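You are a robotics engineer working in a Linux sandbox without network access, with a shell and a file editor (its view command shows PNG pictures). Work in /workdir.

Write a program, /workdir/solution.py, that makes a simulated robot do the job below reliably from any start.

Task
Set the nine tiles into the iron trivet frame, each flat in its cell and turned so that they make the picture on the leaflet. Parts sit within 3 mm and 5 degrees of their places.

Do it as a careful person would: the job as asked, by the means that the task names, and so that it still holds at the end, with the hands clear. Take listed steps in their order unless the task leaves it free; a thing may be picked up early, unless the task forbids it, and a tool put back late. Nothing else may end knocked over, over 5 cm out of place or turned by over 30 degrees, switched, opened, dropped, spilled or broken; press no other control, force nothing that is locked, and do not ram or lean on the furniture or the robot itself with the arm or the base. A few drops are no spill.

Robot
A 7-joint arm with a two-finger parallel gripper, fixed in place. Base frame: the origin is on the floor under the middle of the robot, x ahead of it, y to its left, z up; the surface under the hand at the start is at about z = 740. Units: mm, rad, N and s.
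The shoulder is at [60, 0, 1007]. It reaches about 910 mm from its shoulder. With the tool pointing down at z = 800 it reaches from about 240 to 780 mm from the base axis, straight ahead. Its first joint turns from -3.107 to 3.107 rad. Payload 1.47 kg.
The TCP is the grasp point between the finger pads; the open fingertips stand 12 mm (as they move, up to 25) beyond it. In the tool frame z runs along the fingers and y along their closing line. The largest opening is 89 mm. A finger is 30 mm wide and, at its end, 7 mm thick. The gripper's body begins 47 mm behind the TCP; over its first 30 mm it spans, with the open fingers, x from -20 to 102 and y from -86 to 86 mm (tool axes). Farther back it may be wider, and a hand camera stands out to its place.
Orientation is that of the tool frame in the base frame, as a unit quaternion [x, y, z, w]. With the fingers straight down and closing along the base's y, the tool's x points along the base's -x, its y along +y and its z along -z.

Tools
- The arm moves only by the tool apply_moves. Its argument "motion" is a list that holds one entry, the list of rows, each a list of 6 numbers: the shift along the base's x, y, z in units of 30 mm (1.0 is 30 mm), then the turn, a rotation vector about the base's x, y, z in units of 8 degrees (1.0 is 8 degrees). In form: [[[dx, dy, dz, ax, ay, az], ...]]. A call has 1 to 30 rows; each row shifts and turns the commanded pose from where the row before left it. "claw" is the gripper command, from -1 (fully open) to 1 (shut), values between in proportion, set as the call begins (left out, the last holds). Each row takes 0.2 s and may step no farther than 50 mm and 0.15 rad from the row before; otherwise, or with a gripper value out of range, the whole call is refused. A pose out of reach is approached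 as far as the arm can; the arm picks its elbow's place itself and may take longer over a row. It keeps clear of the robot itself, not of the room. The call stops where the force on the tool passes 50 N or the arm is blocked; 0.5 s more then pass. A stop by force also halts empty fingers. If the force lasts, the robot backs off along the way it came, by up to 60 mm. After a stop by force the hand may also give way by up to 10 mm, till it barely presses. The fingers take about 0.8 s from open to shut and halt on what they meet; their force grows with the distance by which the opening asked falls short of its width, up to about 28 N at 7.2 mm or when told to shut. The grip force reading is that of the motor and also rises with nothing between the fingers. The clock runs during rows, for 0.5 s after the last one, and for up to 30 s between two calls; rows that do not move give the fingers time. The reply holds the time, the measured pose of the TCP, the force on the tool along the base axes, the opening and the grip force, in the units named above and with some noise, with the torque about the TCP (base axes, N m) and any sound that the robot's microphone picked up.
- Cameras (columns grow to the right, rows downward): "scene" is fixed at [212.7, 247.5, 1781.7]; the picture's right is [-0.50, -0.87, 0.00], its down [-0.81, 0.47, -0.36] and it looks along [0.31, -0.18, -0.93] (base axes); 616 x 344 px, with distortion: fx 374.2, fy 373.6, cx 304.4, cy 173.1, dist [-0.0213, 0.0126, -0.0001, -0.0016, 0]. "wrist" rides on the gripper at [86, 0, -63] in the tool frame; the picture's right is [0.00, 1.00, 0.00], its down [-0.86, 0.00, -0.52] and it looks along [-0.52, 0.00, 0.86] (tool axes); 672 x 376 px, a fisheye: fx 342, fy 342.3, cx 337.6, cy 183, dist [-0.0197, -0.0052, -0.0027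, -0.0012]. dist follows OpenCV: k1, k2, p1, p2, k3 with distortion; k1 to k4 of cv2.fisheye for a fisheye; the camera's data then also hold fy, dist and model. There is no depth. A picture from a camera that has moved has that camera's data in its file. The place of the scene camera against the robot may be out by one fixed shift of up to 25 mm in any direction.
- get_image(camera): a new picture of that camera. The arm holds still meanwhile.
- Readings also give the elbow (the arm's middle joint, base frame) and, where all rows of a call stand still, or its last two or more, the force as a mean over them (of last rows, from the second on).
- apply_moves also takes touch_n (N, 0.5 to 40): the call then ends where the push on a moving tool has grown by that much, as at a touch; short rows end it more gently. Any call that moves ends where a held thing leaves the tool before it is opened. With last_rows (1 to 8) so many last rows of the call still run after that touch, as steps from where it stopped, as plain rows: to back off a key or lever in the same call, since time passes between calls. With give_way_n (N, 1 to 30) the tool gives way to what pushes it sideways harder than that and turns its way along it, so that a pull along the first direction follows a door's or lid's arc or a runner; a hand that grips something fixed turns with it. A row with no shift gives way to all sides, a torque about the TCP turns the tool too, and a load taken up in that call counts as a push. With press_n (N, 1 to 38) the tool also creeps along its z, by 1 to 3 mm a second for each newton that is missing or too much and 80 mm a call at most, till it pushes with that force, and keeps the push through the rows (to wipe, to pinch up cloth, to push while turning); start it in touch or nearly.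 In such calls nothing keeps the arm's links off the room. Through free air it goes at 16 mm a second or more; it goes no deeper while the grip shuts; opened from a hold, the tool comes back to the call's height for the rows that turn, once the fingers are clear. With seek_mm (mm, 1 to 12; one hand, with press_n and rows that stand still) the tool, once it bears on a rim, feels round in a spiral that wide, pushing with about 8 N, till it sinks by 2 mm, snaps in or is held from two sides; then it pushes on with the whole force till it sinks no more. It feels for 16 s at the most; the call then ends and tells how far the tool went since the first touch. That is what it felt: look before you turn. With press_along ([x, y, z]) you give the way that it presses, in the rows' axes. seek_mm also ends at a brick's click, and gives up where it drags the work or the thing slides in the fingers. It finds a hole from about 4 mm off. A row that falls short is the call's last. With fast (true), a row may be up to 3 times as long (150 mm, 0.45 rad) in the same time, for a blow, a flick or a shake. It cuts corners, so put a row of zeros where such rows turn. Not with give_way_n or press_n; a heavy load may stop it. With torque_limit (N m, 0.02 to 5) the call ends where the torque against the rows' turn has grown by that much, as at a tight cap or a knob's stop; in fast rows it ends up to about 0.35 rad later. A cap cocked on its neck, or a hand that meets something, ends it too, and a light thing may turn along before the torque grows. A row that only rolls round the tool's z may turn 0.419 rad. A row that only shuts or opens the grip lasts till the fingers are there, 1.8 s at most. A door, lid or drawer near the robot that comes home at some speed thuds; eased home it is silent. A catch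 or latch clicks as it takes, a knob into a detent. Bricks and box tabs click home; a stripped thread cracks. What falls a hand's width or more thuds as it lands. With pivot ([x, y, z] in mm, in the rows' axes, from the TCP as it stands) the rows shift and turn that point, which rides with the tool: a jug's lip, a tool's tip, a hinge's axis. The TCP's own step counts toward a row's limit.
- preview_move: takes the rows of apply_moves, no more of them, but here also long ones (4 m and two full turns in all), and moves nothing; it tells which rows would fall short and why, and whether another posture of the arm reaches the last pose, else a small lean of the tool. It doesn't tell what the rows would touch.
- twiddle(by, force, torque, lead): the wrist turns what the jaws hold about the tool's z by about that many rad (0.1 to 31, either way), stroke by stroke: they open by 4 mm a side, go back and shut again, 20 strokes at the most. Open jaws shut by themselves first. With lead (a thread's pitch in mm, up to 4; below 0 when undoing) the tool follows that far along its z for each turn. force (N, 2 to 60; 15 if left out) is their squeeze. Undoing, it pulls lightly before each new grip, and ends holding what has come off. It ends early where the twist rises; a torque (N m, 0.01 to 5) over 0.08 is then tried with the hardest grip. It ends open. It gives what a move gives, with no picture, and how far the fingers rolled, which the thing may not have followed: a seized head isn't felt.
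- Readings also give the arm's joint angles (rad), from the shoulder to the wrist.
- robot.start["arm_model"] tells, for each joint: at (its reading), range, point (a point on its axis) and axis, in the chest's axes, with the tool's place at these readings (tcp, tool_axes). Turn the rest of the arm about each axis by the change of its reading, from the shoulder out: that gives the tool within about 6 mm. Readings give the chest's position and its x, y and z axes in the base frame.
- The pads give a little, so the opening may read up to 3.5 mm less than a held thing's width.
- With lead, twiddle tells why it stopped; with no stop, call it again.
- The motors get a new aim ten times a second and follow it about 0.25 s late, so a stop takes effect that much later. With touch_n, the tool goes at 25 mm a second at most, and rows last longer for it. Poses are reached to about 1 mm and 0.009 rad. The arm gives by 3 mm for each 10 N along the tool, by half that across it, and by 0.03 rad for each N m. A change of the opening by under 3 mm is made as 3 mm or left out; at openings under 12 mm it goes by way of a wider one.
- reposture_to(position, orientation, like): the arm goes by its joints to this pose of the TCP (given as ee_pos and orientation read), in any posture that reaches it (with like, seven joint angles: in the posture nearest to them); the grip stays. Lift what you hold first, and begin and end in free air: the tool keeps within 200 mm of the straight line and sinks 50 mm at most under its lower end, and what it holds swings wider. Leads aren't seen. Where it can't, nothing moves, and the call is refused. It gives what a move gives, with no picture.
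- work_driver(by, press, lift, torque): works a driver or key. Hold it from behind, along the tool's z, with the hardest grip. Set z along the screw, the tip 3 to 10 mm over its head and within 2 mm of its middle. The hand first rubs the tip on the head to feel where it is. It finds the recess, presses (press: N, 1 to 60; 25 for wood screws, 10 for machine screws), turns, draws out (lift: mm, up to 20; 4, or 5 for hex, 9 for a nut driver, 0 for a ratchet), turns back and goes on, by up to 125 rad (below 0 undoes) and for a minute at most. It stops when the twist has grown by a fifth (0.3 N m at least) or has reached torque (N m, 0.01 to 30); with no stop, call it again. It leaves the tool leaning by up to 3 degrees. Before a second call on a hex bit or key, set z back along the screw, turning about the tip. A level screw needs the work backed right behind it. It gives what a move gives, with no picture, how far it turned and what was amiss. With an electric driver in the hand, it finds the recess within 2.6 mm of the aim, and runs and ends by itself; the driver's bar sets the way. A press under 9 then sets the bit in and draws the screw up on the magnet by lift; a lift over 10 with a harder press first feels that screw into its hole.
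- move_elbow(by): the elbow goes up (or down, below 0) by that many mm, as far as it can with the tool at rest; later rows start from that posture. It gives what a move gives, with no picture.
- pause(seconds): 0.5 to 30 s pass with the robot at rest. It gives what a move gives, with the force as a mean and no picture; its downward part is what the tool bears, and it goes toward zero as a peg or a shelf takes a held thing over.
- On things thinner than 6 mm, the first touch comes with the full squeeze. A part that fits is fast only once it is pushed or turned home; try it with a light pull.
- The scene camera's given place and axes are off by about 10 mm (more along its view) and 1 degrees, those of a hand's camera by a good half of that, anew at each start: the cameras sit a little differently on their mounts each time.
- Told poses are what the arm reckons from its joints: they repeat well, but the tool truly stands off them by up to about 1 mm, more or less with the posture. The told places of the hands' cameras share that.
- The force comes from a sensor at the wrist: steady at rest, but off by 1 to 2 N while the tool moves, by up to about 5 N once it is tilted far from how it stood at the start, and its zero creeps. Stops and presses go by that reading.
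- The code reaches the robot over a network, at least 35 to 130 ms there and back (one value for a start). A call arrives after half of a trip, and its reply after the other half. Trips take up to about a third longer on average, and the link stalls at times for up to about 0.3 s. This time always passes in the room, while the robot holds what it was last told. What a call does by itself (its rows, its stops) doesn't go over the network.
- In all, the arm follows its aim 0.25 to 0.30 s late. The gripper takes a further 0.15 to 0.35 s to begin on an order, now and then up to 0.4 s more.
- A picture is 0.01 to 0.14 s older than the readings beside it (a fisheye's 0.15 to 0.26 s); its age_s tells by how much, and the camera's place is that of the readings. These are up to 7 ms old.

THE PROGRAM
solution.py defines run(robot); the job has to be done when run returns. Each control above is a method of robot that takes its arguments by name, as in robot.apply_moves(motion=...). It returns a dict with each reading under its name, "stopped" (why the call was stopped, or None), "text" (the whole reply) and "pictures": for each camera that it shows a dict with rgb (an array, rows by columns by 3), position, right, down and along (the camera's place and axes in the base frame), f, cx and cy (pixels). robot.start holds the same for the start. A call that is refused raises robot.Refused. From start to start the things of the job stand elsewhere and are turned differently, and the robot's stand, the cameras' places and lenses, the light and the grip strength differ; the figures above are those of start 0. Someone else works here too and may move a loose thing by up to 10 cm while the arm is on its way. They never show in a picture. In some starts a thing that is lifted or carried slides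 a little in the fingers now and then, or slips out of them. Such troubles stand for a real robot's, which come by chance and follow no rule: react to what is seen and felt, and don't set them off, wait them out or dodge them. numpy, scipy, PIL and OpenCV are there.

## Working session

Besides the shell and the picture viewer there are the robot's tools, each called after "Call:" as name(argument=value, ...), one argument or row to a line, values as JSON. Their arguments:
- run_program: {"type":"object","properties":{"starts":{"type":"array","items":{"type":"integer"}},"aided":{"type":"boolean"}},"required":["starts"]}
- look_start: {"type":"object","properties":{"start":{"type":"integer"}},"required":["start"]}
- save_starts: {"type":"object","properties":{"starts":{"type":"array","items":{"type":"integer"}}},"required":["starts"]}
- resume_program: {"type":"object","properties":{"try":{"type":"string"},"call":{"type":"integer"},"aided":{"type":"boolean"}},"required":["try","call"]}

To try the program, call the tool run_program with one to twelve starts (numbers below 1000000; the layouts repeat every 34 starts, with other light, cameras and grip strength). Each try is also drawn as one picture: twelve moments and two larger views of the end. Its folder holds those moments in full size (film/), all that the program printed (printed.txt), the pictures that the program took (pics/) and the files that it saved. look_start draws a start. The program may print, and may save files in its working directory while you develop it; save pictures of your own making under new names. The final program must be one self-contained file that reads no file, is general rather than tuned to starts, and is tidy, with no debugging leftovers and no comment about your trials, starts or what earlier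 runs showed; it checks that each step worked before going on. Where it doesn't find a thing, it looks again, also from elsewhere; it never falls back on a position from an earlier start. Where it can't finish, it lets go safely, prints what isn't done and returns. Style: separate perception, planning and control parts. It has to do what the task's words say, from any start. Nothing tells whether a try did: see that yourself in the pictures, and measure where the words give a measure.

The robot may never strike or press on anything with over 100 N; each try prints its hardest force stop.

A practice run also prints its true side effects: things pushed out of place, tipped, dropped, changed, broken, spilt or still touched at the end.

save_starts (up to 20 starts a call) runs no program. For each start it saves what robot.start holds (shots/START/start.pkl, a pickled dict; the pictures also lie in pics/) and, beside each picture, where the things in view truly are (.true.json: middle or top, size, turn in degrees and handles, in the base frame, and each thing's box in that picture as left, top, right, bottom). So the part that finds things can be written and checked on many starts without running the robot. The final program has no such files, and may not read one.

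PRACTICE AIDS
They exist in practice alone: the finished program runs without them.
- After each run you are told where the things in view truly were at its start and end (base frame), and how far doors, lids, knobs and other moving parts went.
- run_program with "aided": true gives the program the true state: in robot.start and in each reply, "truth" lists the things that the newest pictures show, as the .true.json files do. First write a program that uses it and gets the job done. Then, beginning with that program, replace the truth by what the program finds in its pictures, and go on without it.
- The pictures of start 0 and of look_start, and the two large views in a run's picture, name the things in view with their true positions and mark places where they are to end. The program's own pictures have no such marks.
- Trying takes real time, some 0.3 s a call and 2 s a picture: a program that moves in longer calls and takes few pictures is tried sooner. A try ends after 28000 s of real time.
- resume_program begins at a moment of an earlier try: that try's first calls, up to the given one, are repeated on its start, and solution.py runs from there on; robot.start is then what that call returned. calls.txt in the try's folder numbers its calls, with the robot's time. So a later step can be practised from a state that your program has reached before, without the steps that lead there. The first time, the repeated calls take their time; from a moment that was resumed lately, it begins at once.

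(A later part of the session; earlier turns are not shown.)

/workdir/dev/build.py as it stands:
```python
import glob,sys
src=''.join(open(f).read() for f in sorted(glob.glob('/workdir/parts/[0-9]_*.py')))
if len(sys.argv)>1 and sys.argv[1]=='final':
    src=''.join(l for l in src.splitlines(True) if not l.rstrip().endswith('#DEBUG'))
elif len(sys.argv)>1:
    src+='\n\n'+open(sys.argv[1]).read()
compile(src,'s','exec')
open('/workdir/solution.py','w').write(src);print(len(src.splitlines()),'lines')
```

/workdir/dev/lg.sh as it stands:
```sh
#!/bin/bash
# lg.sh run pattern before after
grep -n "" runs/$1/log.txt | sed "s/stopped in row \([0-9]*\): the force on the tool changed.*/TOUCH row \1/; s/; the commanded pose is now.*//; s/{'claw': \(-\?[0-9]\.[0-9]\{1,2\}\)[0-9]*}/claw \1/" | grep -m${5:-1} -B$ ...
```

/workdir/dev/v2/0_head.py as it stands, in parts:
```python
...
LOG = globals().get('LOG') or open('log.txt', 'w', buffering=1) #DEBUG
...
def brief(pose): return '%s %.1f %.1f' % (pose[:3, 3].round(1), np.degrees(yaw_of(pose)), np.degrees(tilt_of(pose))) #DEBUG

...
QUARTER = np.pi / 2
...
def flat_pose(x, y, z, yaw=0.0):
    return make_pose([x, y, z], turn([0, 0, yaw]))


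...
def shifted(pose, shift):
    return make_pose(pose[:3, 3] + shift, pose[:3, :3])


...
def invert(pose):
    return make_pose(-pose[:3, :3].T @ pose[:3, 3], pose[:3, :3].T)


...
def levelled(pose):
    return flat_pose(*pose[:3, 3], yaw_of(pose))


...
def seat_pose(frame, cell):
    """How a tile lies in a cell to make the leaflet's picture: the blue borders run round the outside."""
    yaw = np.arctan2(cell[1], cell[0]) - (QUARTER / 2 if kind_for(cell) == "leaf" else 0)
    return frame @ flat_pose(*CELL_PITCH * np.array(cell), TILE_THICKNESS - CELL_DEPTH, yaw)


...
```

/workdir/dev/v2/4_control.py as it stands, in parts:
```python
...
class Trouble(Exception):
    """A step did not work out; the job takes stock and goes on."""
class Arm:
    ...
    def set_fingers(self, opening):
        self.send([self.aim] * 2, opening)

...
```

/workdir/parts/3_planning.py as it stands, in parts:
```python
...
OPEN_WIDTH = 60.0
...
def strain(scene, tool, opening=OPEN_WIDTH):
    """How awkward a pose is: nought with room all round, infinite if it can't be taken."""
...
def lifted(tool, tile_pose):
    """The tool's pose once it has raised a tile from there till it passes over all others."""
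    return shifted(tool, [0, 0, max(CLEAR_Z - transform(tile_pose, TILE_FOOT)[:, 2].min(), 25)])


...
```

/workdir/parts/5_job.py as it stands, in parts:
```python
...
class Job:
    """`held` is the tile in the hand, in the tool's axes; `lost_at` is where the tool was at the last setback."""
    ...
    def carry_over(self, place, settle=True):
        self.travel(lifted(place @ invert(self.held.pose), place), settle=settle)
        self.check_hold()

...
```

Call:
run_program(
  starts=[45,47,48,49,50,51,53,54,55,56,58,59],
)

```text
start 45: the program ran to its end; ended at 352 s after 161 calls; force stops 0; side effects: none; picture: runs/011_start45/film.png
truly, at the start (base frame, mm): sunflower tile middle [405.0, 270.0, 745.0], turned 155.0 degrees; petal tile middle [738.0, -366.0, 745.0], turned 123.0 degrees; petal tile middle [665.0, 247.0, 745.0], turned -121.0 degrees; petal tile middle [582.0, -150.0, 745.0], turned 74.0 degrees; petal tile middle [485.0, 317.0, 745.0], turned 173.0 degrees; leaf tile middle [549.0, 234.0, 745.0], turned -2.0 degrees; leaf tile middle [838.0, -213.0, 745.0], turned 170.0 degrees; leaf tile middle [494.0, -242.0, 745.0], turned 83.0 degrees; leaf tile middle [403.0, -258.0, 745.0], turned -32.0 degrees
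truly, at the end (base frame, mm): sunflower tile middle [656.0, 50.0, 763.0], turned -180.0 degrees; petal tile middle [656.0, 105.0, 763.0], turned 0.0 degrees; petal tile middle [710.0, 49.0, 763.0], turned -90.0 degrees; petal tile middle [600.0, 50.0, 763.0], turned 90.0 degrees; petal tile middle [656.0, -4.0, 763.0], turned -180.0 degrees; leaf tile middle [601.0, 105.0, 763.0], turned 1.0 degrees; leaf tile middle [710.0, -5.0, 763.0], turned 179.0 degrees; leaf tile middle [600.0, -5.0, 763.0], turned 91.0 degrees; leaf tile middle [710.0, 105.0, 763.0], turned -90.0 degrees; iron trivet frame middle [655.0, 50.0, 751.0], turned -90.0 degrees
All nine tiles lie in their cells.

start 47: the program ran to its end; ended at 417 s after 210 calls; force stops 0; side effects: none; picture: runs/011_start47/film.png
truly, at the start (base frame, mm): sunflower tile middle [670.0, 285.0, 745.0], turned 99.0 degrees; petal tile middle [490.0, -130.0, 745.0], turned 128.0 degrees; petal tile middle [739.0, 193.0, 745.0], turned -47.0 degrees; petal tile middle [770.0, -379.0, 745.0], turned 82.0 degrees; petal tile middle [493.0, 268.0, 745.0], turned -160.0 degrees; leaf tile middle [534.0, 142.0, 745.0], turned -134.0 degrees; leaf tile middle [621.0, -349.0, 745.0], turned -56.0 degrees; leaf tile middle [398.0, -167.0, 745.0], turned 81.0 degrees; leaf tile middle [541.0, -486.0, 745.0], turned -162.0 degrees
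truly, at the end (base frame, mm): sunflower tile middle [655.0, -50.0, 763.0], turned 90.0 degrees; petal tile middle [600.0, -51.0, 763.0], turned 90.0 degrees; petal tile middle [655.0, 5.0, 763.0], turned 0.0 degrees; petal tile middle [711.0, -51.0, 763.0], turned -90.0 degrees; petal tile middle [655.0, -106.0, 763.0], turned -180.0 degrees; leaf tile middle [711.0, 6.0, 763.0], turned -90.0 degrees; leaf tile middle [711.0, -106.0, 763.0], turned -180.0 degrees; leaf tile middle [600.0, -106.0, 763.0], turned 90.0 degrees; leaf tile middle [600.0, 6.0, 763.0], turned 0.0 degrees; iron trivet frame middle [655.0, -50.0, 751.0], turned -90.0 degrees
Setback: stopped in row 1: the held thing left the tool; the commanded pose is now the measured one
Setback: stopped in row 4: the held thing left the tool; the commanded pose is now the measured one
Setback: stopped in row 5: the held thing left the tool; the commanded pose is now the measured one
Setback: stopped in row 13: the held thing left the tool; the commanded pose is now the measured one
Setback: stopped in row 4: the held thing left the tool; the commanded pose is now the measured one
Setback: stopped in row 4: the held thing left the tool; the commanded pose is now the measured one
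All nine tiles lie in their cells.

start 48: the program ran to its end; ended at 311 s after 144 calls; force stops 0; side effects: none; picture: runs/011_start48/film.png
truly, at the start (base frame, mm): sunflower tile middle [349.0, 186.0, 745.0], turned -145.0 degrees; petal tile middle [518.0, -133.0, 745.0], turned 25.0 degrees; petal tile middle [628.0, 290.0, 745.0], turned -39.0 degrees; petal tile middle [654.0, -73.0, 745.0], turned 82.0 degrees; petal tile middle [297.0, 273.0, 745.0], turned 63.0 degrees; leaf tile middle [481.0, 276.0, 745.0], turned -80.0 degrees; leaf tile middle [680.0, -270.0, 745.0], turned -17.0 degrees; leaf tile middle [353.0, 17.0, 745.0], turned 135.0 degrees; leaf tile middle [412.0, -150.0, 745.0], turned -27.0 degrees; iron trivet frame middle [555.0, 100.0, 751.0], turned -90.0 degrees
truly, at the end (base frame, mm): sunflower tile middle [554.0, 100.0, 763.0], turned 180.0 degrees; petal tile middle [556.0, 45.0, 763.0], turned 180.0 degrees; petal tile middle [556.0, 156.0, 763.0], turned 0.0 degrees; petal tile middle [610.0, 100.0, 763.0], turned -91.0 degrees; petal tile middle [501.0, 99.0, 763.0], turned 90.0 degrees; leaf tile middle [610.0, 155.0, 763.0], turned -90.0 degrees; leaf tile middle [610.0, 45.0, 763.0], turned 179.0 degrees; leaf tile middle [500.0, 44.0, 763.0], turned 90.0 degrees; leaf tile middle [500.0, 155.0, 763.0], turned 0.0 degrees; iron trivet frame middle [555.0, 100.0, 751.0], turned -90.0 degrees; leaflet middle [838.0, 56.0, 873.0], turned -101.0 degrees
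All nine tiles lie in their cells.

start 49: the program ran to its end; ended at 374 s after 180 calls; force stops 0; side effects: none; picture: runs/011_start49/film.png
truly, at the start (base frame, mm): sunflower tile middle [763.0, 121.0, 745.0], turned 57.0 degrees; petal tile middle [570.0, -260.0, 745.0], turned 164.0 degrees; petal tile middle [458.0, -68.0, 745.0], turned -54.0 degrees; petal tile middle [833.0, -253.0, 745.0], turned 160.0 degrees; petal tile middle [525.0, 33.0, 745.0], turned -106.0 degrees; leaf tile middle [662.0, 224.0, 745.0], turned 65.0 degrees; leaf tile middle [668.0, -217.0, 745.0], turned 50.0 degrees; leaf tile middle [629.0, -347.0, 745.0], turned -147.0 degrees; leaf tile middle [781.0, -377.0, 745.0], turned 84.0 degrees
truly, at the end (base frame, mm): sunflower tile middle [706.0, -51.0, 763.0], turned 90.0 degrees; petal tile middle [706.0, -105.0, 763.0], turned 180.0 degrees; petal tile middle [706.0, 5.0, 763.0], turned 0.0 degrees; petal tile middle [650.0, -50.0, 763.0], turned 90.0 degrees; petal tile middle [760.0, -50.0, 763.0], turned -89.0 degrees; leaf tile middle [649.0, 5.0, 763.0], turned 0.0 degrees; leaf tile middle [649.0, -105.0, 763.0], turned 90.0 degrees; leaf tile middle [760.0, -106.0, 763.0], turned -180.0 degrees; leaf tile middle [760.0, 4.0, 763.0], turned -90.0 degrees; iron trivet frame middle [705.0, -50.0, 751.0], turned -90.0 degrees
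Setback: stopped in row 13: the held thing left the tool; the commanded pose is now the measured one
Setback: stopped in row 12: the held thing left the tool; the commanded pose is now the measured one
Setback: the fingers met something on the way to a tile
Setback: the fingers missed the tile
All nine tiles lie in their cells.

start 50: the program ran to its end; ended at 285 s after 133 calls; force stops 0; side effects: none; picture: runs/011_start50/film.png
truly, at the start (base frame, mm): sunflower tile middle [642.0, 304.0, 745.0], turned -4.0 degrees; petal tile middle [396.0, 85.0, 745.0], turned 113.0 degrees; petal tile middle [555.0, 367.0, 745.0], turned 53.0 degrees; petal tile middle [682.0, -352.0, 745.0], turned -44.0 degrees; petal tile middle [642.0, 155.0, 745.0], turned 159.0 degrees; leaf tile middle [508.0, 192.0, 745.0], turned -41.0 degrees; leaf tile middle [325.0, -262.0, 745.0], turned 161.0 degrees; leaf tile middle [470.0, -283.0, 745.0], turned -58.0 degrees; leaf tile middle [570.0, -198.0, 745.0], turned 153.0 degrees
truly, at the end (base frame, mm): sunflower tile middle [556.0, 1.0, 763.0], turned 0.0 degrees; petal tile middle [500.0, 1.0, 763.0], turned 90.0 degrees; petal tile middle [556.0, 55.0, 763.0], turned 0.0 degrees; petal tile middle [611.0, 0.0, 763.0], turned -90.0 degrees; petal tile middle [555.0, -55.0, 763.0], turned -180.0 degrees; leaf tile middle [500.0, 55.0, 763.0], turned 0.0 degrees; leaf tile middle [500.0, -54.0, 763.0], turned 90.0 degrees; leaf tile middle [610.0, 55.0, 763.0], turned -91.0 degrees; leaf tile middle [610.0, -55.0, 763.0], turned 179.0 degrees; iron trivet frame middle [555.0, 0.0, 751.0], turned -90.0 degrees
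All nine tiles lie in their cells.

start 51: the program ran to its end; ended at 291 s after 139 calls; force stops 0; side effects: none; picture: runs/011_start51/film.png
truly, at the start (base frame, mm): sunflower tile middle [661.0, 232.0, 745.0], turned 32.0 degrees; petal tile middle [727.0, -180.0, 745.0], turned 123.0 degrees; petal tile middle [472.0, 30.0, 745.0], turned 29.0 degrees; petal tile middle [686.0, -270.0, 745.0], turned 20.0 degrees; petal tile middle [697.0, 319.0, 745.0], turned -5.0 degrees; leaf tile middle [572.0, 248.0, 745.0], turned 102.0 degrees; leaf tile middle [442.0, -89.0, 745.0], turned -180.0 degrees; leaf tile middle [525.0, -226.0, 745.0], turned 111.0 degrees; leaf tile middle [767.0, -382.0, 745.0], turned -23.0 degrees; iron trivet frame middle [655.0, 0.0, 751.0], turned -90.0 degrees
truly, at the end (base frame, mm): sunflower tile middle [656.0, -1.0, 763.0], turned 0.0 degrees; petal tile middle [655.0, -55.0, 763.0], turned -180.0 degrees; petal tile middle [600.0, 1.0, 763.0], turned 90.0 degrees; petal tile middle [710.0, 0.0, 763.0], turned -90.0 degrees; petal tile middle [656.0, 56.0, 763.0], turned 0.0 degrees; leaf tile middle [600.0, 55.0, 763.0], turned 0.0 degrees; leaf tile middle [710.0, -55.0, 763.0], turned -180.0 degrees; leaf tile middle [600.0, -55.0, 763.0], turned 90.0 degrees; leaf tile middle [710.0, 56.0, 763.0], turned -90.0 degrees; iron trivet frame middle [655.0, 0.0, 751.0], turned -90.0 degrees
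All nine tiles lie in their cells.

start 53: the program ran to its end; ended at 349 s after 169 calls; force stops 0; side effects: none; picture: runs/011_start53/film.png
truly, at the start (base frame, mm): sunflower tile middle [538.0, 237.0, 745.0], turned -173.0 degrees; petal tile middle [449.0, 2.0, 745.0], turned -19.0 degrees; petal tile middle [695.0, 308.0, 745.0], turned -134.0 degrees; petal tile middle [594.0, -242.0, 745.0], turned -44.0 degrees; petal tile middle [795.0, 137.0, 745.0], turned -11.0 degrees; leaf tile middle [446.0, 103.0, 745.0], turned -140.0 degrees; leaf tile middle [392.0, -215.0, 745.0], turned -112.0 degrees; leaf tile middle [440.0, -471.0, 745.0], turned -141.0 degrees; leaf tile middle [551.0, -414.0, 745.0], turned -179.0 degrees; iron trivet frame middle [605.0, -50.0, 751.0], turned -90.0 degrees
truly, at the end (base frame, mm): sunflower tile middle [606.0, -51.0, 763.0], turned 180.0 degrees; petal tile middle [606.0, 5.0, 763.0], turned 0.0 degrees; petal tile middle [606.0, -105.0, 763.0], turned 180.0 degrees; petal tile middle [661.0, -51.0, 763.0], turned -90.0 degrees; petal tile middle [549.0, -50.0, 763.0], turned 90.0 degrees; leaf tile middle [550.0, 5.0, 763.0], turned 0.0 degrees; leaf tile middle [549.0, -105.0, 763.0], turned 90.0 degrees; leaf tile middle [660.0, 5.0, 763.0], turned -90.0 degrees; leaf tile middle [661.0, -105.0, 763.0], turned -180.0 degrees; iron trivet frame middle [605.0, -50.0, 751.0], turned -90.0 degrees
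Setback: stopped in row 20: the held thing left the tool; the commanded pose is now the measured one
Setback: stopped in row 11: the held thing left the tool; the commanded pose is now the measured one
All nine tiles lie in their cells.

start 54: the program ran to its end; ended at 293 s after 142 calls; force stops 0; side effects: none; picture: runs/011_start54/film.png
truly, at the start (base frame, mm): sunflower tile middle [442.0, 42.0, 745.0], turned 86.0 degrees; petal tile middle [387.0, 125.0, 745.0], turned 16.0 degrees; petal tile middle [691.0, 399.0, 745.0], turned 146.0 degrees; petal tile middle [626.0, -199.0, 745.0], turned -14.0 degrees; petal tile middle [485.0, 290.0, 745.0], turned -10.0 degrees; leaf tile middle [616.0, 272.0, 745.0], turned 63.0 degrees; leaf tile middle [386.0, -47.0, 745.0], turned 155.0 degrees; leaf tile middle [666.0, -83.0, 745.0], turned -84.0 degrees; leaf tile middle [463.0, -238.0, 745.0], turned 179.0 degrees; iron trivet frame middle [605.0, 100.0, 751.0], turned -90.0 degrees
truly, at the end (base frame, mm): sunflower tile middle [606.0, 100.0, 763.0], turned 90.0 degrees; petal tile middle [550.0, 100.0, 763.0], turned 90.0 degrees; petal tile middle [606.0, 46.0, 763.0], turned 180.0 degrees; petal tile middle [660.0, 100.0, 763.0], turned -90.0 degrees; petal tile middle [606.0, 155.0, 763.0], turned 0.0 degrees; leaf tile middle [549.0, 155.0, 763.0], turned 0.0 degrees; leaf tile middle [550.0, 45.0, 763.0], turned 90.0 degrees; leaf tile middle [660.0, 44.0, 763.0], turned -180.0 degrees; leaf tile middle [660.0, 155.0, 763.0], turned -90.0 degrees; iron trivet frame middle [605.0, 100.0, 751.0], turned -90.0 degrees
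All nine tiles lie in their cells.

start 55: the program ran to its end; ended at 405 s after 199 calls; force stops 0; side effects: none; picture: runs/011_start55/film.png
truly, at the start (base frame, mm): sunflower tile middle [730.0, 249.0, 745.0], turned 148.0 degrees; petal tile middle [681.0, -359.0, 745.0], turned -127.0 degrees; petal tile middle [739.0, 361.0, 745.0], turned 80.0 degrees; petal tile middle [756.0, -190.0, 745.0], turned 3.0 degrees; petal tile middle [545.0, 358.0, 745.0], turned -136.0 degrees; leaf tile middle [587.0, 218.0, 745.0], turned -37.0 degrees; leaf tile middle [472.0, -254.0, 745.0], turned -27.0 degrees; leaf tile middle [475.0, 84.0, 745.0], turned -167.0 degrees; leaf tile middle [419.0, -55.0, 745.0], turned 93.0 degrees
truly, at the end (base frame, mm): sunflower tile middle [656.0, 50.0, 763.0], turned 180.0 degrees; petal tile middle [656.0, -5.0, 763.0], turned 180.0 degrees; petal tile middle [711.0, 50.0, 763.0], turned -90.0 degrees; petal tile middle [600.0, 49.0, 763.0], turned 90.0 degrees; petal tile middle [656.0, 105.0, 763.0], turned 0.0 degrees; leaf tile middle [599.0, 105.0, 763.0], turned 0.0 degrees; leaf tile middle [710.0, 105.0, 763.0], turned -91.0 degrees; leaf tile middle [710.0, -5.0, 763.0], turned -179.0 degrees; leaf tile middle [601.0, -5.0, 763.0], turned 90.0 degrees; iron trivet frame middle [655.0, 50.0, 751.0], turned -90.0 degrees
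Setback: stopped in row 20: the held thing left the tool; the commanded pose is now the measured one
Setback: a petal tile isn't where it was
Setback: stopped in row 4: the held thing left the tool; the commanded pose is now the measured one
Setback: stopped in row 4: the held thing left the tool; the commanded pose is now the measured one
Setback: stopped in row 6: the held thing left the tool; the commanded pose is now the measured one
All nine tiles lie in their cells.

start 56: the program ran to its end; ended at 340 s after 156 calls; force stops 0; side effects: none; picture: runs/011_start56/film.png
truly, at the start (base frame, mm): sunflower tile middle [752.0, 212.0, 745.0], turned 36.0 degrees; petal tile middle [482.0, -72.0, 745.0], turned 89.0 degrees; petal tile middle [471.0, 318.0, 745.0], turned 139.0 degrees; petal tile middle [552.0, -112.0, 745.0], turned 102.0 degrees; petal tile middle [567.0, 246.0, 745.0], turned 179.0 degrees; leaf tile middle [662.0, 418.0, 745.0], turned -1.0 degrees; leaf tile middle [705.0, -113.0, 745.0], turned -112.0 degrees; leaf tile middle [615.0, -286.0, 745.0], turned -40.0 degrees; leaf tile middle [653.0, -193.0, 745.0], turned -90.0 degrees; iron trivet frame middle [655.0, 50.0, 751.0], turned -90.0 degrees
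truly, at the end (base frame, mm): sunflower tile middle [655.0, 50.0, 763.0], turned 91.0 degrees; petal tile middle [600.0, 50.0, 763.0], turned 91.0 degrees; petal tile middle [655.0, 105.0, 763.0], turned 1.0 degrees; petal tile middle [655.0, -6.0, 763.0], turned -180.0 degrees; petal tile middle [711.0, 50.0, 763.0], turned -90.0 degrees; leaf tile middle [600.0, 105.0, 763.0], turned 1.0 degrees; leaf tile middle [710.0, -5.0, 763.0], turned -180.0 degrees; leaf tile middle [600.0, -5.0, 763.0], turned 91.0 degrees; leaf tile middle [711.0, 105.0, 763.0], turned -90.0 degrees; iron trivet frame middle [655.0, 50.0, 751.0], turned -90.0 degrees
All nine tiles lie in their cells.

start 58: the program ran to its end; ended at 310 s after 159 calls; force stops 0; side effects: none; picture: runs/011_start58/film.png
truly, at the start (base frame, mm): sunflower tile middle [527.0, 205.0, 745.0], turned -171.0 degrees; petal tile middle [733.0, -164.0, 745.0], turned -97.0 degrees; petal tile middle [393.0, 35.0, 745.0], turned -79.0 degrees; petal tile middle [424.0, -187.0, 745.0], turned 70.0 degrees; petal tile middle [384.0, 242.0, 745.0], turned 83.0 degrees; leaf tile middle [648.0, -117.0, 745.0], turned 98.0 degrees; leaf tile middle [520.0, -166.0, 745.0], turned 83.0 degrees; leaf tile middle [428.0, -362.0, 745.0], turned 116.0 degrees; leaf tile middle [537.0, -252.0, 745.0], turned -54.0 degrees
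truly, at the end (base frame, mm): sunflower tile middle [606.0, 50.0, 763.0], turned -180.0 degrees; petal tile middle [660.0, 50.0, 763.0], turned -90.0 degrees; petal tile middle [606.0, 106.0, 763.0], turned 0.0 degrees; petal tile middle [606.0, -5.0, 763.0], turned -180.0 degrees; petal tile middle [550.0, 50.0, 763.0], turned 90.0 degrees; leaf tile middle [551.0, -4.0, 763.0], turned 90.0 degrees; leaf tile middle [660.0, -4.0, 763.0], turned 180.0 degrees; leaf tile middle [660.0, 105.0, 763.0], turned -90.0 degrees; leaf tile middle [550.0, 105.0, 763.0], turned 0.0 degrees; iron trivet frame middle [605.0, 50.0, 751.0], turned -90.0 degrees
Setback: the tile has slipped out
Setback: stopped in row 10: the held thing left the tool; the commanded pose is now the measured one
Setback: stopped in row 8: the held thing left the tool; the commanded pose is now the measured one
All nine tiles lie in their cells.

start 59: the program ran to its end; ended at 382 s after 191 calls; force stops 0; side effects: none; picture: runs/011_start59/film.png
truly, at the start (base frame, mm): sunflower tile middle [787.0, 402.0, 745.0], turned -38.0 degrees; petal tile middle [630.0, -230.0, 745.0], turned 14.0 degrees; petal tile middle [477.0, 139.0, 745.0], turned -166.0 degrees; petal tile middle [748.0, -211.0, 745.0], turned -108.0 degrees; petal tile middle [690.0, 221.0, 745.0], turned -92.0 degrees; leaf tile middle [652.0, 394.0, 745.0], turned -144.0 degrees; leaf tile middle [631.0, -319.0, 745.0], turned -137.0 degrees; leaf tile middle [534.0, -239.0, 745.0], turned 101.0 degrees; leaf tile middle [560.0, -137.0, 745.0], turned 134.0 degrees; iron trivet frame middle [655.0, 50.0, 751.0], turned -90.0 degrees
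truly, at the end (base frame, mm): sunflower tile middle [655.0, 50.0, 763.0], turned -90.0 degrees; petal tile middle [600.0, 50.0, 763.0], turned 89.0 degrees; petal tile middle [656.0, -6.0, 763.0], turned -180.0 degrees; petal tile middle [656.0, 105.0, 763.0], turned 0.0 degrees; petal tile middle [710.0, 49.0, 763.0], turned -90.0 degrees; leaf tile middle [711.0, 105.0, 763.0], turned -90.0 degrees; leaf tile middle [600.0, 105.0, 763.0], turned 0.0 degrees; leaf tile middle [709.0, -5.0, 763.0], turned -180.0 degrees; leaf tile middle [600.0, -5.0, 763.0], turned 90.0 degrees; iron trivet frame middle [655.0, 50.0, 751.0], turned -90.0 degrees
Setback: stopped in row 10: the held thing left the tool; the commanded pose is now the measured one
Setback: stopped in row 9: the held thing left the tool; the commanded pose is now the measured one
Setback: stopped in row 4: the held thing left the tool; the commanded pose is now the measured one
Setback: stopped in row 5: the held thing left the tool; the commanded pose is now the measured one
Setback: the fingers missed the tile
All nine tiles lie in their cells.
```

```bash
cd /workdir && for r in runs/011_*; do echo "== $r"; grep -E "  held|left the tool|TROUBLE the (tile has|fingers)" $r/log.txt | grep -v "TROUBLE stopped" | sed 's/   move \([0-9]*\) .*to \(\[[^]]*\]\).* o \([0-9.]*\) .* t \([0-9.]*\) stopped in row \([0-9]*\).*/   SLIP row \5 of \1 to \2 o \3 t \4/' | cut -c1-90; done 2>&1 | head -150
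```

```text
== runs/011_start45
  held 0.89 [-0.3 -1.1  0.5] 0.5 0.2 tilt [-0.19 -0.1   0.51]
  held 0.92 [-0.5 -0.5 -0. ] 0.3 0.4 tilt [-0.34  0.18  0.32]
  held 0.93 [-0.2  0.6 -0.2] 0.4 0.4 tilt [ 0.29 -0.21  0.42]
  held 0.93 [ 0.6  1.1 -0.5] 0.2 0.7 tilt [ 0.66 -0.32  0.2 ]
  held 0.96 [-1.7 -1.2 -0.1] 0.4 0.9 tilt [-0.74 -0.45  0.43]
  held 0.92 [-0.1 -1.  -0.6] 0.2 0.2 tilt [-0.01 -0.15  0.21]
  held 0.97 [-0.1 -1.  -0.1] 0.3 0.1 tilt [-0.05  0.13  0.26]
  held 0.98 [-1.6  0.1 -0.6] 0.2 0.6 tilt [-0.51 -0.39  0.21]
  held 0.96 [ 0.7  0.7 -0.7] 0.3 0.2 tilt [0.01 0.2  0.31]
  held 0.96 [-1.2  0.4  0.9] 0.1 0.7 tilt [0.32 0.65 0.06]
  held 0.96 [-0.4  1.4 -0.7] 0.8 0.4 tilt [-0.07  0.41  0.78]
== runs/011_start47
  held 0.91 [ 0.1 -0.1 -0.5] -0.3 0.2 tilt [-0.13 -0.1  -0.29]
   SLIP row 1 of 9 to [601.4 -50.  814.7] o 12.4 t 89.1
   SLIP row 4 of 11 to [ 656.5 -104.8  814.7] o 5.2 t 109.9
  held 0.74 [ 0.9 -0.4 -2.7] 0.1 4.7 tilt [0.09 4.67 0.12]
  held 0.91 [ 0.   0.2 -0.1] -0.1 0.2 tilt [ 0.09 -0.17 -0.09]
  held 0.93 [0.6 1.2 0.2] 0.2 0.7 tilt [-0.24 -0.68  0.25]
  held 0.93 [-1.  -1.4 -0.6] 0.1 0.0 tilt [-0.03 -0.01  0.14]
  held 0.98 [-0.3 -0.4  0.1] 0.3 0.6 tilt [-0.11  0.57  0.35]
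   SLIP row 5 of 30 to [711.4 -49.7 814.7] o 28.8 t 220.8
   SLIP row 13 of 30 to [711.4 -49.7 814.7] o 25.6 t 238.3
  held 0.95 [ 1.7 -0.1 -0.3] 0.1 0.4 tilt [ 0.03 -0.37  0.13]
  held 0.98 [-1.5  0.8 -0.7] 0.1 0.2 tilt [-0.16  0.05  0.11]
   SLIP row 4 of 4 to [535.  143.1 814.7] o 32.0 t 315.4
   SLIP row 4 of 12 to [711.2   5.3 814.7] o 18.0 t 336.6
  held 0.96 [0.1 0.  0.2] 0.0 0.1 tilt [-0.05 -0.13  0.03]
  held 0.95 [-2.1  1.2 -0.3] 0.1 0.2 tilt [ 0.19 -0.01  0.06]
  held 0.98 [-1.  -1.5  0.1] 0.1 0.3 tilt [ 0.23 -0.11  0.07]
== runs/011_start48
  held 0.88 [-1.   1.4 -0.4] 0.3 0.1 tilt [-0.07 -0.12  0.3 ]
  held 0.92 [ 0.1 -0.5  0.4] 0.2 0.3 tilt [-0.23 -0.2   0.17]
  held 0.93 [ 0.  -1.3  0.1] 0.4 0.5 tilt [-0.11 -0.49  0.39]
  held 0.92 [-2.   0.3  0.3] 0.1 0.3 tilt [ 0.01 -0.25  0.12]
  held 0.96 [ 0.5 -1.4  0.7] 0.4 0.9 tilt [ 0.47 -0.81  0.39]
  held 0.94 [0.3 3.6 0.9] 0.2 0.3 tilt [0.21 0.15 0.18]
  held 0.95 [-0.4  1.5 -0.7] 0.1 0.5 tilt [0.42 0.29 0.08]
  held 0.96 [-0.7 -1.4 -0.5] -0.0 0.5 tilt [-0.35  0.4  -0.03]
  held 0.97 [-0.7 -0.7  0.9] 0.1 0.3 tilt [ 0.28 -0.19  0.09]
  held 0.94 [-2.8  0.4  0.3] 0.2 0.0 tilt [0.02 0.   0.24]
== runs/011_start49
  held 0.92 [-0.1  0.1 -0.6] 0.0 0.4 tilt [ 0.24 -0.3   0.05]
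  held 0.91 [ 0.4  1.6 -0.1] -0.0 0.4 tilt [-0.38 -0.02 -0.01]
   SLIP row 13 of 13 to [761.7 -50.4 814.7] o 37.1 t 112.9
  held 0.92 [-1.1 -1.  -0.1] -0.0 0.2 tilt [ 0.05 -0.2  -0.02]
  held 0.95 [-0.3  0.3 -0. ] 0.4 0.9 tilt [-0.83 -0.39  0.41]
   SLIP row 12 of 18 to [651.7 -50.4 814.7] o 6.6 t 181.9
TROUBLE the fingers met something on the way to a tile
TROUBLE the fingers missed the tile
  held 0.96 [-1.9  0.8 -0.6] -0.3 0.2 tilt [ 0.13 -0.09 -0.27]
  held 0.97 [-2.   0.1  0.3] -0.3 0.3 tilt [-0.16  0.29 -0.26]
  held 0.97 [ 2.1 -1.4  0.3] 0.1 0.3 tilt [-0.25  0.07  0.09]
  held 0.94 [-1.3  1.3 -0.3] 0.0 0.3 tilt [0.01 0.33 0.02]
  held 0.97 [ 1.5 -0.1  0.1] 0.1 0.5 tilt [-0.44 -0.24  0.06]
  held 0.96 [1.5 0.9 0.7] 0.1 0.2 tilt [ 0.15 -0.18  0.08]
== runs/011_start50
  held 0.91 [ 1.1  0.1 -0.4] -0.2 0.1 tilt [-0.07 -0.1  -0.22]
  held 0.93 [ 0.6 -0.8  0.8] -0.1 0.6 tilt [-0.33 -0.56 -0.08]
  held 0.92 [ 0.9  1.3 -1.1] 0.1 0.5 tilt [0.42 0.19 0.12]
  held 0.92 [ 1.3 -1.4  0.8] -0.1 0.3 tilt [-0.19 -0.27 -0.11]
  held 0.93 [ 0.2  0.8 -0.2] 0.1 0.5 tilt [ 0.47 -0.21  0.09]
  held 0.94 [0.6 1.  1.1] 0.1 0.1 tilt [ 0.04 -0.12  0.12]
  held 0.98 [-1.5 -1.  -0.6] -0.2 0.3 tilt [ 0.22 -0.22 -0.23]
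  held 0.97 [-1.5 -1.3  0.6] -0.1 0.1 tilt [-0.07  0.03 -0.13]
  held 0.96 [-1.2  0.8 -0.2] -0.0 0.3 tilt [ 0.25  0.01 -0.  ]
== runs/011_start51
  held 0.92 [ 0.8 -1.3 -0.5] -0.2 0.1 tilt [-0.07 -0.11 -0.17]
  held 0.95 [ 1.1  1.5 -0.2] -0.3 0.4 tilt [ 0.04 -0.41 -0.3 ]
  held 0.93 [ 0.3  0.4 -0.1] -0.3 0.1 tilt [-0.12  0.07 -0.34]
  held 0.91 [ 0.  -0.3  0. ] -0.4 0.4 tilt [-0.16 -0.36 -0.39]
  held 0.94 [ 1.8 -1.2 -0.5] -0.2 0.2 tilt [ 0.16  0.11 -0.23]
  held 0.98 [-0.4  0.2  0.2] -0.4 0.5 tilt [-0.5   0.15 -0.41]
  held 0.95 [-0.3  0.4 -0.3] -0.0 0.2 tilt [ 0.01  0.25 -0.01]
  held 0.97 [-1.2 -0.5  0.1] -0.3 0.2 tilt [-0.19 -0.13 -0.34]
  held 0.98 [-0.9 -0.7  0.6] -0.2 0.6 tilt [ 0.58  0.2  -0.2 ]
  held 0.96 [ 0.7 -1.4 -0.7] -0.4 0.3 tilt [ 0.29  0.11 -0.38]
== runs/011_start53
  held 0.88 [-0.5  0.1  0.3] -0.5 0.4 tilt [ 0.15  0.39 -0.45]
  held 0.92 [-0.4 -1.2 -0.1] -0.6 0.0 tilt [ 0.    0.   -0.58]
  held 0.92 [ 0.5  0.  -0.6] -0.6 0.3 tilt [ 0.32  0.   -0.61]
  held 0.90 [-0.1  1.1  0.3] -0.7 0.3 tilt [ 0.2  -0.28 -0.72]
  held 0.95 [ 0.5 -0.   0.6] 0.4 0.2 tilt [ 0.17 -0.06  0.39]
  held 0.91 [-0.5  0.   0. ] -0.7 0.3 tilt [-0.27 -0.2  -0.68]
   SLIP row 20 of 24 to [551.9   5.1 814.7] o 19.1 t 215.9
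  held 0.97 [-1.3 -1.4  0.2] -0.7 0.3 tilt [ 0.26  0.19 -0.68]
   SLIP row 11 of 17 to [ 660.6 -106.1  814.7] o 20.3 t 259.7
  held 0.92 [-0.4  1.  -0.2] -0.5 0.6 tilt [ 0.48  0.29 -0.5 ]
  held 0.95 [-1.2 -1.   1.4] -0.7 0.5 tilt [-0.08  0.45 -0.67]
  held 0.95 [ 1.1 -0.1  0.3] -0.7 0.3 tilt [ 0.26  0.07 -0.7 ]
== runs/011_start54
  held 0.89 [-0.2 -0.4 -0.6] -0.3 0.1 tilt [-0.01  0.06 -0.32]
  held 0.92 [ 0.4 -0.2 -0.4] -0.2 0.3 tilt [ 0.04 -0.32 -0.22]
  held 0.93 [-1.4 -1.5  0.5] -0.1 0.4 tilt [ 0.04 -0.41 -0.13]
  held 0.92 [-0.9  1.5 -0.9] -0.2 0.3 tilt [ 0.15 -0.21 -0.17]
  held 0.82 [-0.2 -0.6  0.1] -0.2 0.6 tilt [-0.57  0.17 -0.16]
  held 0.92 [ 0.   0.1 -0.9] -0.2 0.4 tilt [-0.16 -0.36 -0.23]
  held 0.96 [-0.2 -0.9 -0.5] -0.4 0.3 tilt [-0.08  0.3  -0.37]
  held 0.95 [-2.5  1.  -0.8] -0.2 0.3 tilt [ 0.23  0.19 -0.18]
  held 0.97 [-0.8 -1.7  0.5] -0.4 0.2 tilt [-0.14  0.11 -0.39]
  held 0.95 [ 1.7  1.6 -0.2] -0.3 0.3 tilt [ 0.27 -0.2  -0.31]
== runs/011_start55
  held 0.90 [ 1.2 -0.2 -0.3] 0.5 0.3 tilt [-0.17 -0.19  0.48]
   SLIP row 20 of 23 to [654.8 106.1 814.7] o 0.0 t 91.7
  held 0.93 [-0.6  0.6 -0.8] 0.7 0.7 tilt [-0.69  0.13  0.65]
  held 0.93 [-0.2 -0.2  0.1] 0.4 0.3 tilt [-0.07 -0.27  0.38]
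  held 0.92 [-0.  -0.3  0.3] 0.3 0.1 tilt [-0.03  0.07  0.26]
   SLIP row 4 of 4 to [ 682.8 -275.4  814.7] o 38.9 t 181.9
  held 0.97 [0.  0.2 0.6] 0.3 0.3 tilt [-0.04  0.32  0.29]
  held 0.93 [ 0.  -1.4 -4.1] 0.3 1.9 tilt [-0.28 -1.85  0.31]
   SLIP row 4 of 4 to [650.7 340.9 814.7] o 23.3 t 243.2
   SLIP row 6 of 30 to [708.3  60.9 814.7] o 39.1 t 263.9
  held 0.93 [-0.9  1.1 -0.3] 0.6 0.1 tilt [-0.03 -0.09  0.58]
  held 0.98 [ 0.3  0.3 -1. ] 0.2 0.2 tilt [-0.02 -0.16  0.2 ]
  held 0.97 [-0.   0.7 -0.5] 0.1 0.3 tilt [0.12 0.26 0.07]
  held 0.94 [-0.8 -0.6  0.6] 0.3 0.4 tilt [0.31 0.19 0.27]
  held 0.95 [-2.2  1.5 -0.3] 0.4 0.4 tilt [ 0.4  -0.16  0.38]
== runs/011_start56
  held 0.91 [-0.8 -0.3  0.7] -0.1 0.4 tilt [-0.34  0.09 -0.09]
  held 0.91 [-0.   1.2  0.1] 0.3 0.8 tilt [ 0.59 -0.53  0.34]
  held 0.92 [0.  0.4 0.3] 0.0 0.2 tilt [-0.03  0.17  0.04]
  held 0.93 [-1.1 -1.1 -0.2] 0.0 0.2 tilt [0.11 0.21 0.  ]
  held 0.93 [-1.4 -0.4  0.8] 0.2 0.5 tilt [ 0.13 -0.44  0.17]
  held 0.94 [-1.2  1.4  0.3] 0.1 0.2 tilt [ 0.19 -0.03  0.08]
  held 0.96 [ 2.1 -1.4 -0.7] 0.5 0.4 tilt [-0.36 -0.07  0.53]
  held 0.95 [ 0.2 -0.3  0.4] 0.2 0.2 tilt [0.08 0.19 0.17]
  held 0.97 [ 2.4  0.3 -0. ] 0.2 0.3 tilt [-0.24  0.22  0.22]
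  held 0.99 [-0.3  1.3 -1.7] 0.7 0.8 tilt [0.76 0.26 0.68]
  held 0.97 [ 0.9  0.8 -0.5] -0.3 0.2 tilt [ 0.12 -0.19 -0.27]
== runs/011_start58
  held 0.92 [-1.3  1.9  0.2] 0.1 0.3 tilt [0.26 0.22 0.1 ]
TROUBLE the tile has slipped out
  held 0.94 [ 0.2 -1.7 -0. ] -0.0 0.1 tilt [-0.07  0.06 -0.04]
  held 0.92 [ 0.8 -0.3  0.4] -0.2 0.3 tilt [-0.17 -0.27 -0.18]
  held 0.93 [-1.9  0.2 -0.5] 0.1 0.4 tilt [ 0.4  -0.03  0.06]
  held 0.96 [0.3 0.2 0.4] 0.2 0.3 tilt [0.28 0.09 0.24]
  held 0.98 [-0.5 -0.   0.3] -0.2 0.8 tilt [-0.31  0.77 -0.21]
  held 0.95 [-1.2 -0.3 -0. ] 0.2 0.2 tilt [0.09 0.17 0.17]
   SLIP row 10 of 18 to [550.7 107.3 814.7] o 39.2 t 231.9
  held 0.98 [-0.4 -0.5 -0.5] -0.0 0.2 tilt [ 0.21 -0.04 -0.04]
   SLIP row 8 of 26 to [660.7 107.4 814.7] o 8.1 t 270.9
  held 0.96 [ 0.1  2.4 -0.3] 0.1 0.4 tilt [-0.36 -0.23  0.05]
== runs/011_start59
  held 0.96 [ 0.  -1.  -0.8] -0.5 0.2 tilt [ 0.12 -0.21 -0.53]
  held 0.89 [ 0.3  0.1 -0.5] -0.4 0.3 tilt [-0.24  0.09 -0.39]
  held 0.93 [ 0.2  0.4 -0.3] -0.4 0.2 tilt [ 0.09  0.21 -0.4 ]
  held 0.93 [-0.7  1.8  0. ] -0.7 0.2 tilt [-0.17  0.13 -0.66]
   SLIP row 10 of 15 to [600.8  50.6 814.7] o 23.9 t 158.2
   SLIP row 9 of 9 to [600.8  50.6 814.7] o 34.7 t 175.6
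  held 0.94 [ 0.9  0.5 -0.7] -0.2 0.1 tilt [-0.06 -0.01 -0.23]
```

```bash
cd /workdir && W=200 dev/lg.sh 011_start49 "fingers met something" 14 30 1
```

```text
127:TROUBLE stopped in row 12: the held thing left the tool
128:   move 2 claw -0.35 to [ 629. -140.  815.] 12.4 0.5 err [ 0.  -0.4  0.1] [0.1 0.  0.1] q [ 0.06  0.59 -0.35  1.73  0.26  0.87 -0.62] o 60.5 F [0.2, 0.6, 0.3] t 183.7 
129:   move 2 {} to [ 609.  -140.1  821.8] 12.4 0.5 err [-0.1  0.1 -0.4] [-0.   0.   0.1] q [ 0.07  0.52 -0.36  1.82  0.24  0.84 -0.63] o 60.5 F [0.3, 0.5, 0.0] t 184.8 
130:   move 6 claw -1.0 to [ 629. -140.  910.] 12.4 0.5 err [-0.4 -0.1 -0.2] [0.1 0.  0.1] q [ 0.07  0.46 -0.38  1.64  0.19  1.08 -0.58] o 88.5 F [0.2, 0.7, -0.1] t 186.7 
131:  picture 27
132:  seen [('leaf', '[ 669.8 -217.8  750.5] 139.4 0.7', 0.91)]
133:   move 14 claw -1.0 to [ 629. -140.  910.] 83.6 0.0 err [ 0.1  0.3 -0.6] [-0.1 -0.1 -0.1] q [-0.1   0.44 -0.16  1.63  0.08  1.08 -1.75] o 88.5 F [0.2, 0.9, 0.2] t 190.7 
134:  picture 28
135:  seen [('petal', '[ 707.6 -105.2  768.9] -90.2 0.5', 0.99), ('leaf', '[ 669.6 -217.4  751.4] 139.4 0.3', 0.99), ('petal', '[ 612.  -183.2  750.2] 162.9 0.5', 0.98)]
136:PLAN petal [ 612.  -183.2  751. ] 162.9 0.0 hold [ 0.   0.  18.7] 180.0 0.0 (-1, 0) cost 3.9 
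137:   move 18 claw -0.35 to [ 612.  -183.2  814.7] -17.1 0.0 err [0.7 0.2 0.8] [0.  0.  0.1] q [ 0.07  0.6  -0.46  1.73  0.33  0.89 -0.23] o 60.5 F [0.0, 0.5, 0.1] t 195.6 
138:  picture 29
139:  seen [('petal', '[ 611.7 -182.5  750.6] 162.9 0.7', 0.98)]
140:   move 11 {'touch_n': 3.0} to [ 611.7 -182.5  769.7] -17.1 0.0 err [ 0.5 -0.8  6.2] [0.1 0.1 0.1] q [ 0.05  0.67 -0.43  1.74  0.36  0.81 -0.26] o 60.5 F [0.5, 0.4, 1.0] t 199.0 TOUCH row 8
141:TROUBLE the fingers met something on the way to a tile
142:   move 2 claw -0.35 to [ 611.7 -182.5  775.9] -17.1 0.0 err [ 0.6 -0.8  0. ] [0.  0.  0.1] q [ 0.05  0.67 -0.43  1.74  0.36  0.81 -0.26] o 60.5 F [0.4, 0.5, 0.6] t 200.0 
143:   move 5 {} to [ 591.8 -182.7  821.6] -17.1 0.0 err [0.5 0.2 0.2] [0.  0.  0.1] q [ 0.08  0.53 -0.47  1.83  0.3   0.86 -0.24] o 60.5 F [-0.3, 0.5, -0.4] t 201.6 
144:   move 6 claw -1.0 to [ 611.7 -182.5  910. ] -17.1 0.0 err [ 0.1 -0.7  0.7] [0.  0.  0.1] q [ 0.08  0.47 -0.49  1.64  0.24  1.09 -0.18] o 88.5 F [0.0, 0.9, 0.3] t 203.4 
145:  picture 30
146:  seen [('leaf', '[ 669.3 -217.6  750.6] 139.6 0.3', 1.0), ('petal', '[ 611.6 -182.7  750.4] 162.9 0.7', 0.99), ('leaf', '[ 630.3 -348.   750.5] -57.1 0.3', 0.99), ('petal', '[ 707.1 -104.8  767.8
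147:PLAN petal [ 611.6 -182.7  751. ] 162.9 0.0 hold [ 0.   0.  18.7] 90.0 0.0 (-1, 0) cost 4.3 
148:   move 17 claw -0.35 to [ 611.6 -182.7  814.7] -107.1 0.0 err [ 0.5 -0.7  0.5] [0.2 0.1 0.3] q [ 0.26  0.68 -0.71  1.72  0.53  0.95  1.21] o 60.5 F [0.3, 1.0, 0.3] t 208.3 
149:  picture 31
150:  seen [('petal', '[ 611.9 -182.7  751. ] 162.8 0.1', 0.99)]
151:   move 11 {'touch_n': 3.0} to [ 611.9 -182.7  769.7] -107.2 0.0 err [-0.1 -0.8  1.9] [0.2 0.1 0.3] q [ 0.23  0.76 -0.66  1.73  0.58  0.87  1.18] o 60.5 F [0.4, 0.5, 0.2] t 212.1 TOUCH row 11
152:   move 2 claw 1.0 to [ 611.9 -182.7  771.6] -107.2 0.0 err [ 1.6 -0.2  4. ] [ 0.  -0.3  0.2] q [ 0.24  0.75 -0.66  1.73  0.58  0.87  1.18] o 0.0 F [0.1, 1.3, 7.0] t 214.1 
153:TROUBLE the fingers missed the tile
154:   move 2 claw -0.35 to [ 611.9 -182.7  775.6] -107.2 0.0 err [ 1.6 -0.2 -0.1] [ 0.  -0.3  0.2] q [ 0.24  0.75 -0.66  1.73  0.58  0.87  1.18] o 60.1 F [0.5, 0.4, 0.0] t 216.3 
155:   move 5 {} to [ 592.3 -182.8  821.6] -107.2 0.0 err [-0.2  0.7 -3.8] [ 0.  -0.3  0.2] q [ 0.3   0.61 -0.72  1.82  0.51  0.9   1.2 ] o 60.1 F [0.3, 0.5, 0.4] t 217.9 
156:   move 6 claw -1.0 to [ 611.9 -182.7  910. ] -107.2 0.0 err [-0.6 -0.7  0. ] [0.  0.  0.2] q [ 0.3   0.54 -0.77  1.64  0.41  1.13  1.28] o 88.9 F [0.3, 0.8, 0.4] t 219.7 
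157:  picture 32
158:  seen [('leaf', '[ 671.  -218.1  750.5] 140.5 0.2', 0.99), ('petal', '[ 608.8 -181.2  751. ] 162.8 0.6', 0.99), ('petal', '[ 707.5 -105.2  768.8] -90.3 0.1', 0.99), ('sunflower', '[706.8 -50.8 76
159:PLAN petal [ 608.8 -181.2  751. ] 162.8 0.0 hold [ 0.   0.  18.7] -90.0 0.0 (-1, 0) cost 2.5 
160:   move 30 claw -0.35 to [ 608.8 -181.2  814.7] 72.8 0.0 err [0.3 1.3 0.6] [-0.2 -0.1  0.1] q [-0.18  0.54 -0.16  1.77  0.11  0.84 -1.66] o 60.1 F [0.2, 1.2, 0.2] t 227.0 
161:  picture 33
162:  seen [('petal', '[ 609.  -181.2  751.2] 162.5 0.3', 0.95)]
163:   move 11 {'touch_n': 3.0} to [ 609.  -181.2  769.7] 72.5 0.0 err [-0.3  0.8  0.4] [-0.1 -0.1  0.4] q [-0.19  0.62 -0.14  1.78  0.12  0.75 -1.67] o 60.1 F [0.3, 0.9, -0.3] t 230.8 
164:   move 2 claw 1.0 to [ 608.9 -181.   769.8] 72.5 0.0 err [-0.2  0.5  0.5] [-0.1 -0.1  0.4] q [-0.19  0.62 -0.14  1.78  0.12  0.75 -1.67] o 49.9 F [0.8, 0.8, -0.2] t 232.8 
165:   move 4 {} to [ 608.9 -180.9  814.7] 72.5 0.0 err [-0.2  0.6  0.5] [-0.2 -0.1  0.4] q [-0.16  0.54 -0.18  1.77  0.12  0.84 -1.67] o 49.9 F [0.6, 0.9, 0.3] t 234.2 
166:   move 9 {} to [651.7 -50.4 814.7] 90.0 0.0 err [0.1 0.5 0. ] [0.  0.  0.2] q [-0.02  0.59 -0.07  1.68  0.05  0.88 -1.69] o 49.9 F [0.2, 0.1, -0.3] t 236.6 
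167:  picture 34
168:  held 0.96 [-1.9  0.8 -0.6] -0.3 0.2 tilt [ 0.13 -0.09 -0.27]
169:  frame fit [0.09 0.47 0.07] [-0.07  0.01  0.02] [45. 62.] 104 of 95
170:   move 13 {'touch_n': 3.0} to [649.9 -49.1 786.4] 90.3 0.0 err [0.8 0.1 5.7] [0.  0.  0.4] q [-0.03  0.62 -0.07  1.7   0.05  0.82 -1.7 ] o 49.9 F [0.0, 0.5, 0.8] t 239.9 TOUCH row 11
171:  down at 3.7
```

```bash
cd /workdir && cat > dev/drop_test.py <<'E'
_seat = Job.seat
_state = dict(rng=None, n=0, last=None)
def _dropping_seat(self, cell, quarters):
    if _state['rng'] is None:
        _state['rng'] = np.random.default_rng(int(abs(self.mount[0, 3]) * 1e4))
    rng = _state['rng']
    if _state['n'] < 7 and _state['last'] != cell and rng.random() < 0.8:
        _state['n'] += 1; _state['last'] = cell
        seat = levelled(seat_pose(self.scene.frame, cell)) @ flat_pose(0, 0, 0, quarters * QUARTER)
        if rng.random() < 0.5:
            a = rng.uniform(0, 7); r = rng.uniform(3, 14)
            place = seat @ flat_pose(r * np.cos(a), r * np.sin(a), 0, rng.uniform(-.2, .2))
        else:
            place = shifted(seat @ flat_pose(0, 0, 0, rng.uniform(-.6, .6)), [*(self.scene.frame[:2, 3] - seat[:2, 3] + rng.uniform(-100, [70, 100])), 0])
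        if strain(self.scene, lifted(place @ invert(self.held.pose), place)) < 3:
            self.carry_over(place, settle=False)
            print('TESTDROP', cell, brief(invert(self.scene.frame) @ place), file=LOG)
            self.arm.set_fingers(OPEN_WIDTH)
            raise Trouble("test drop")
    _seat(self, cell, quarters)
Job.seat = _dropping_seat
E
python dev/build.py dev/drop_test.py
```

```text
1548 lines
```

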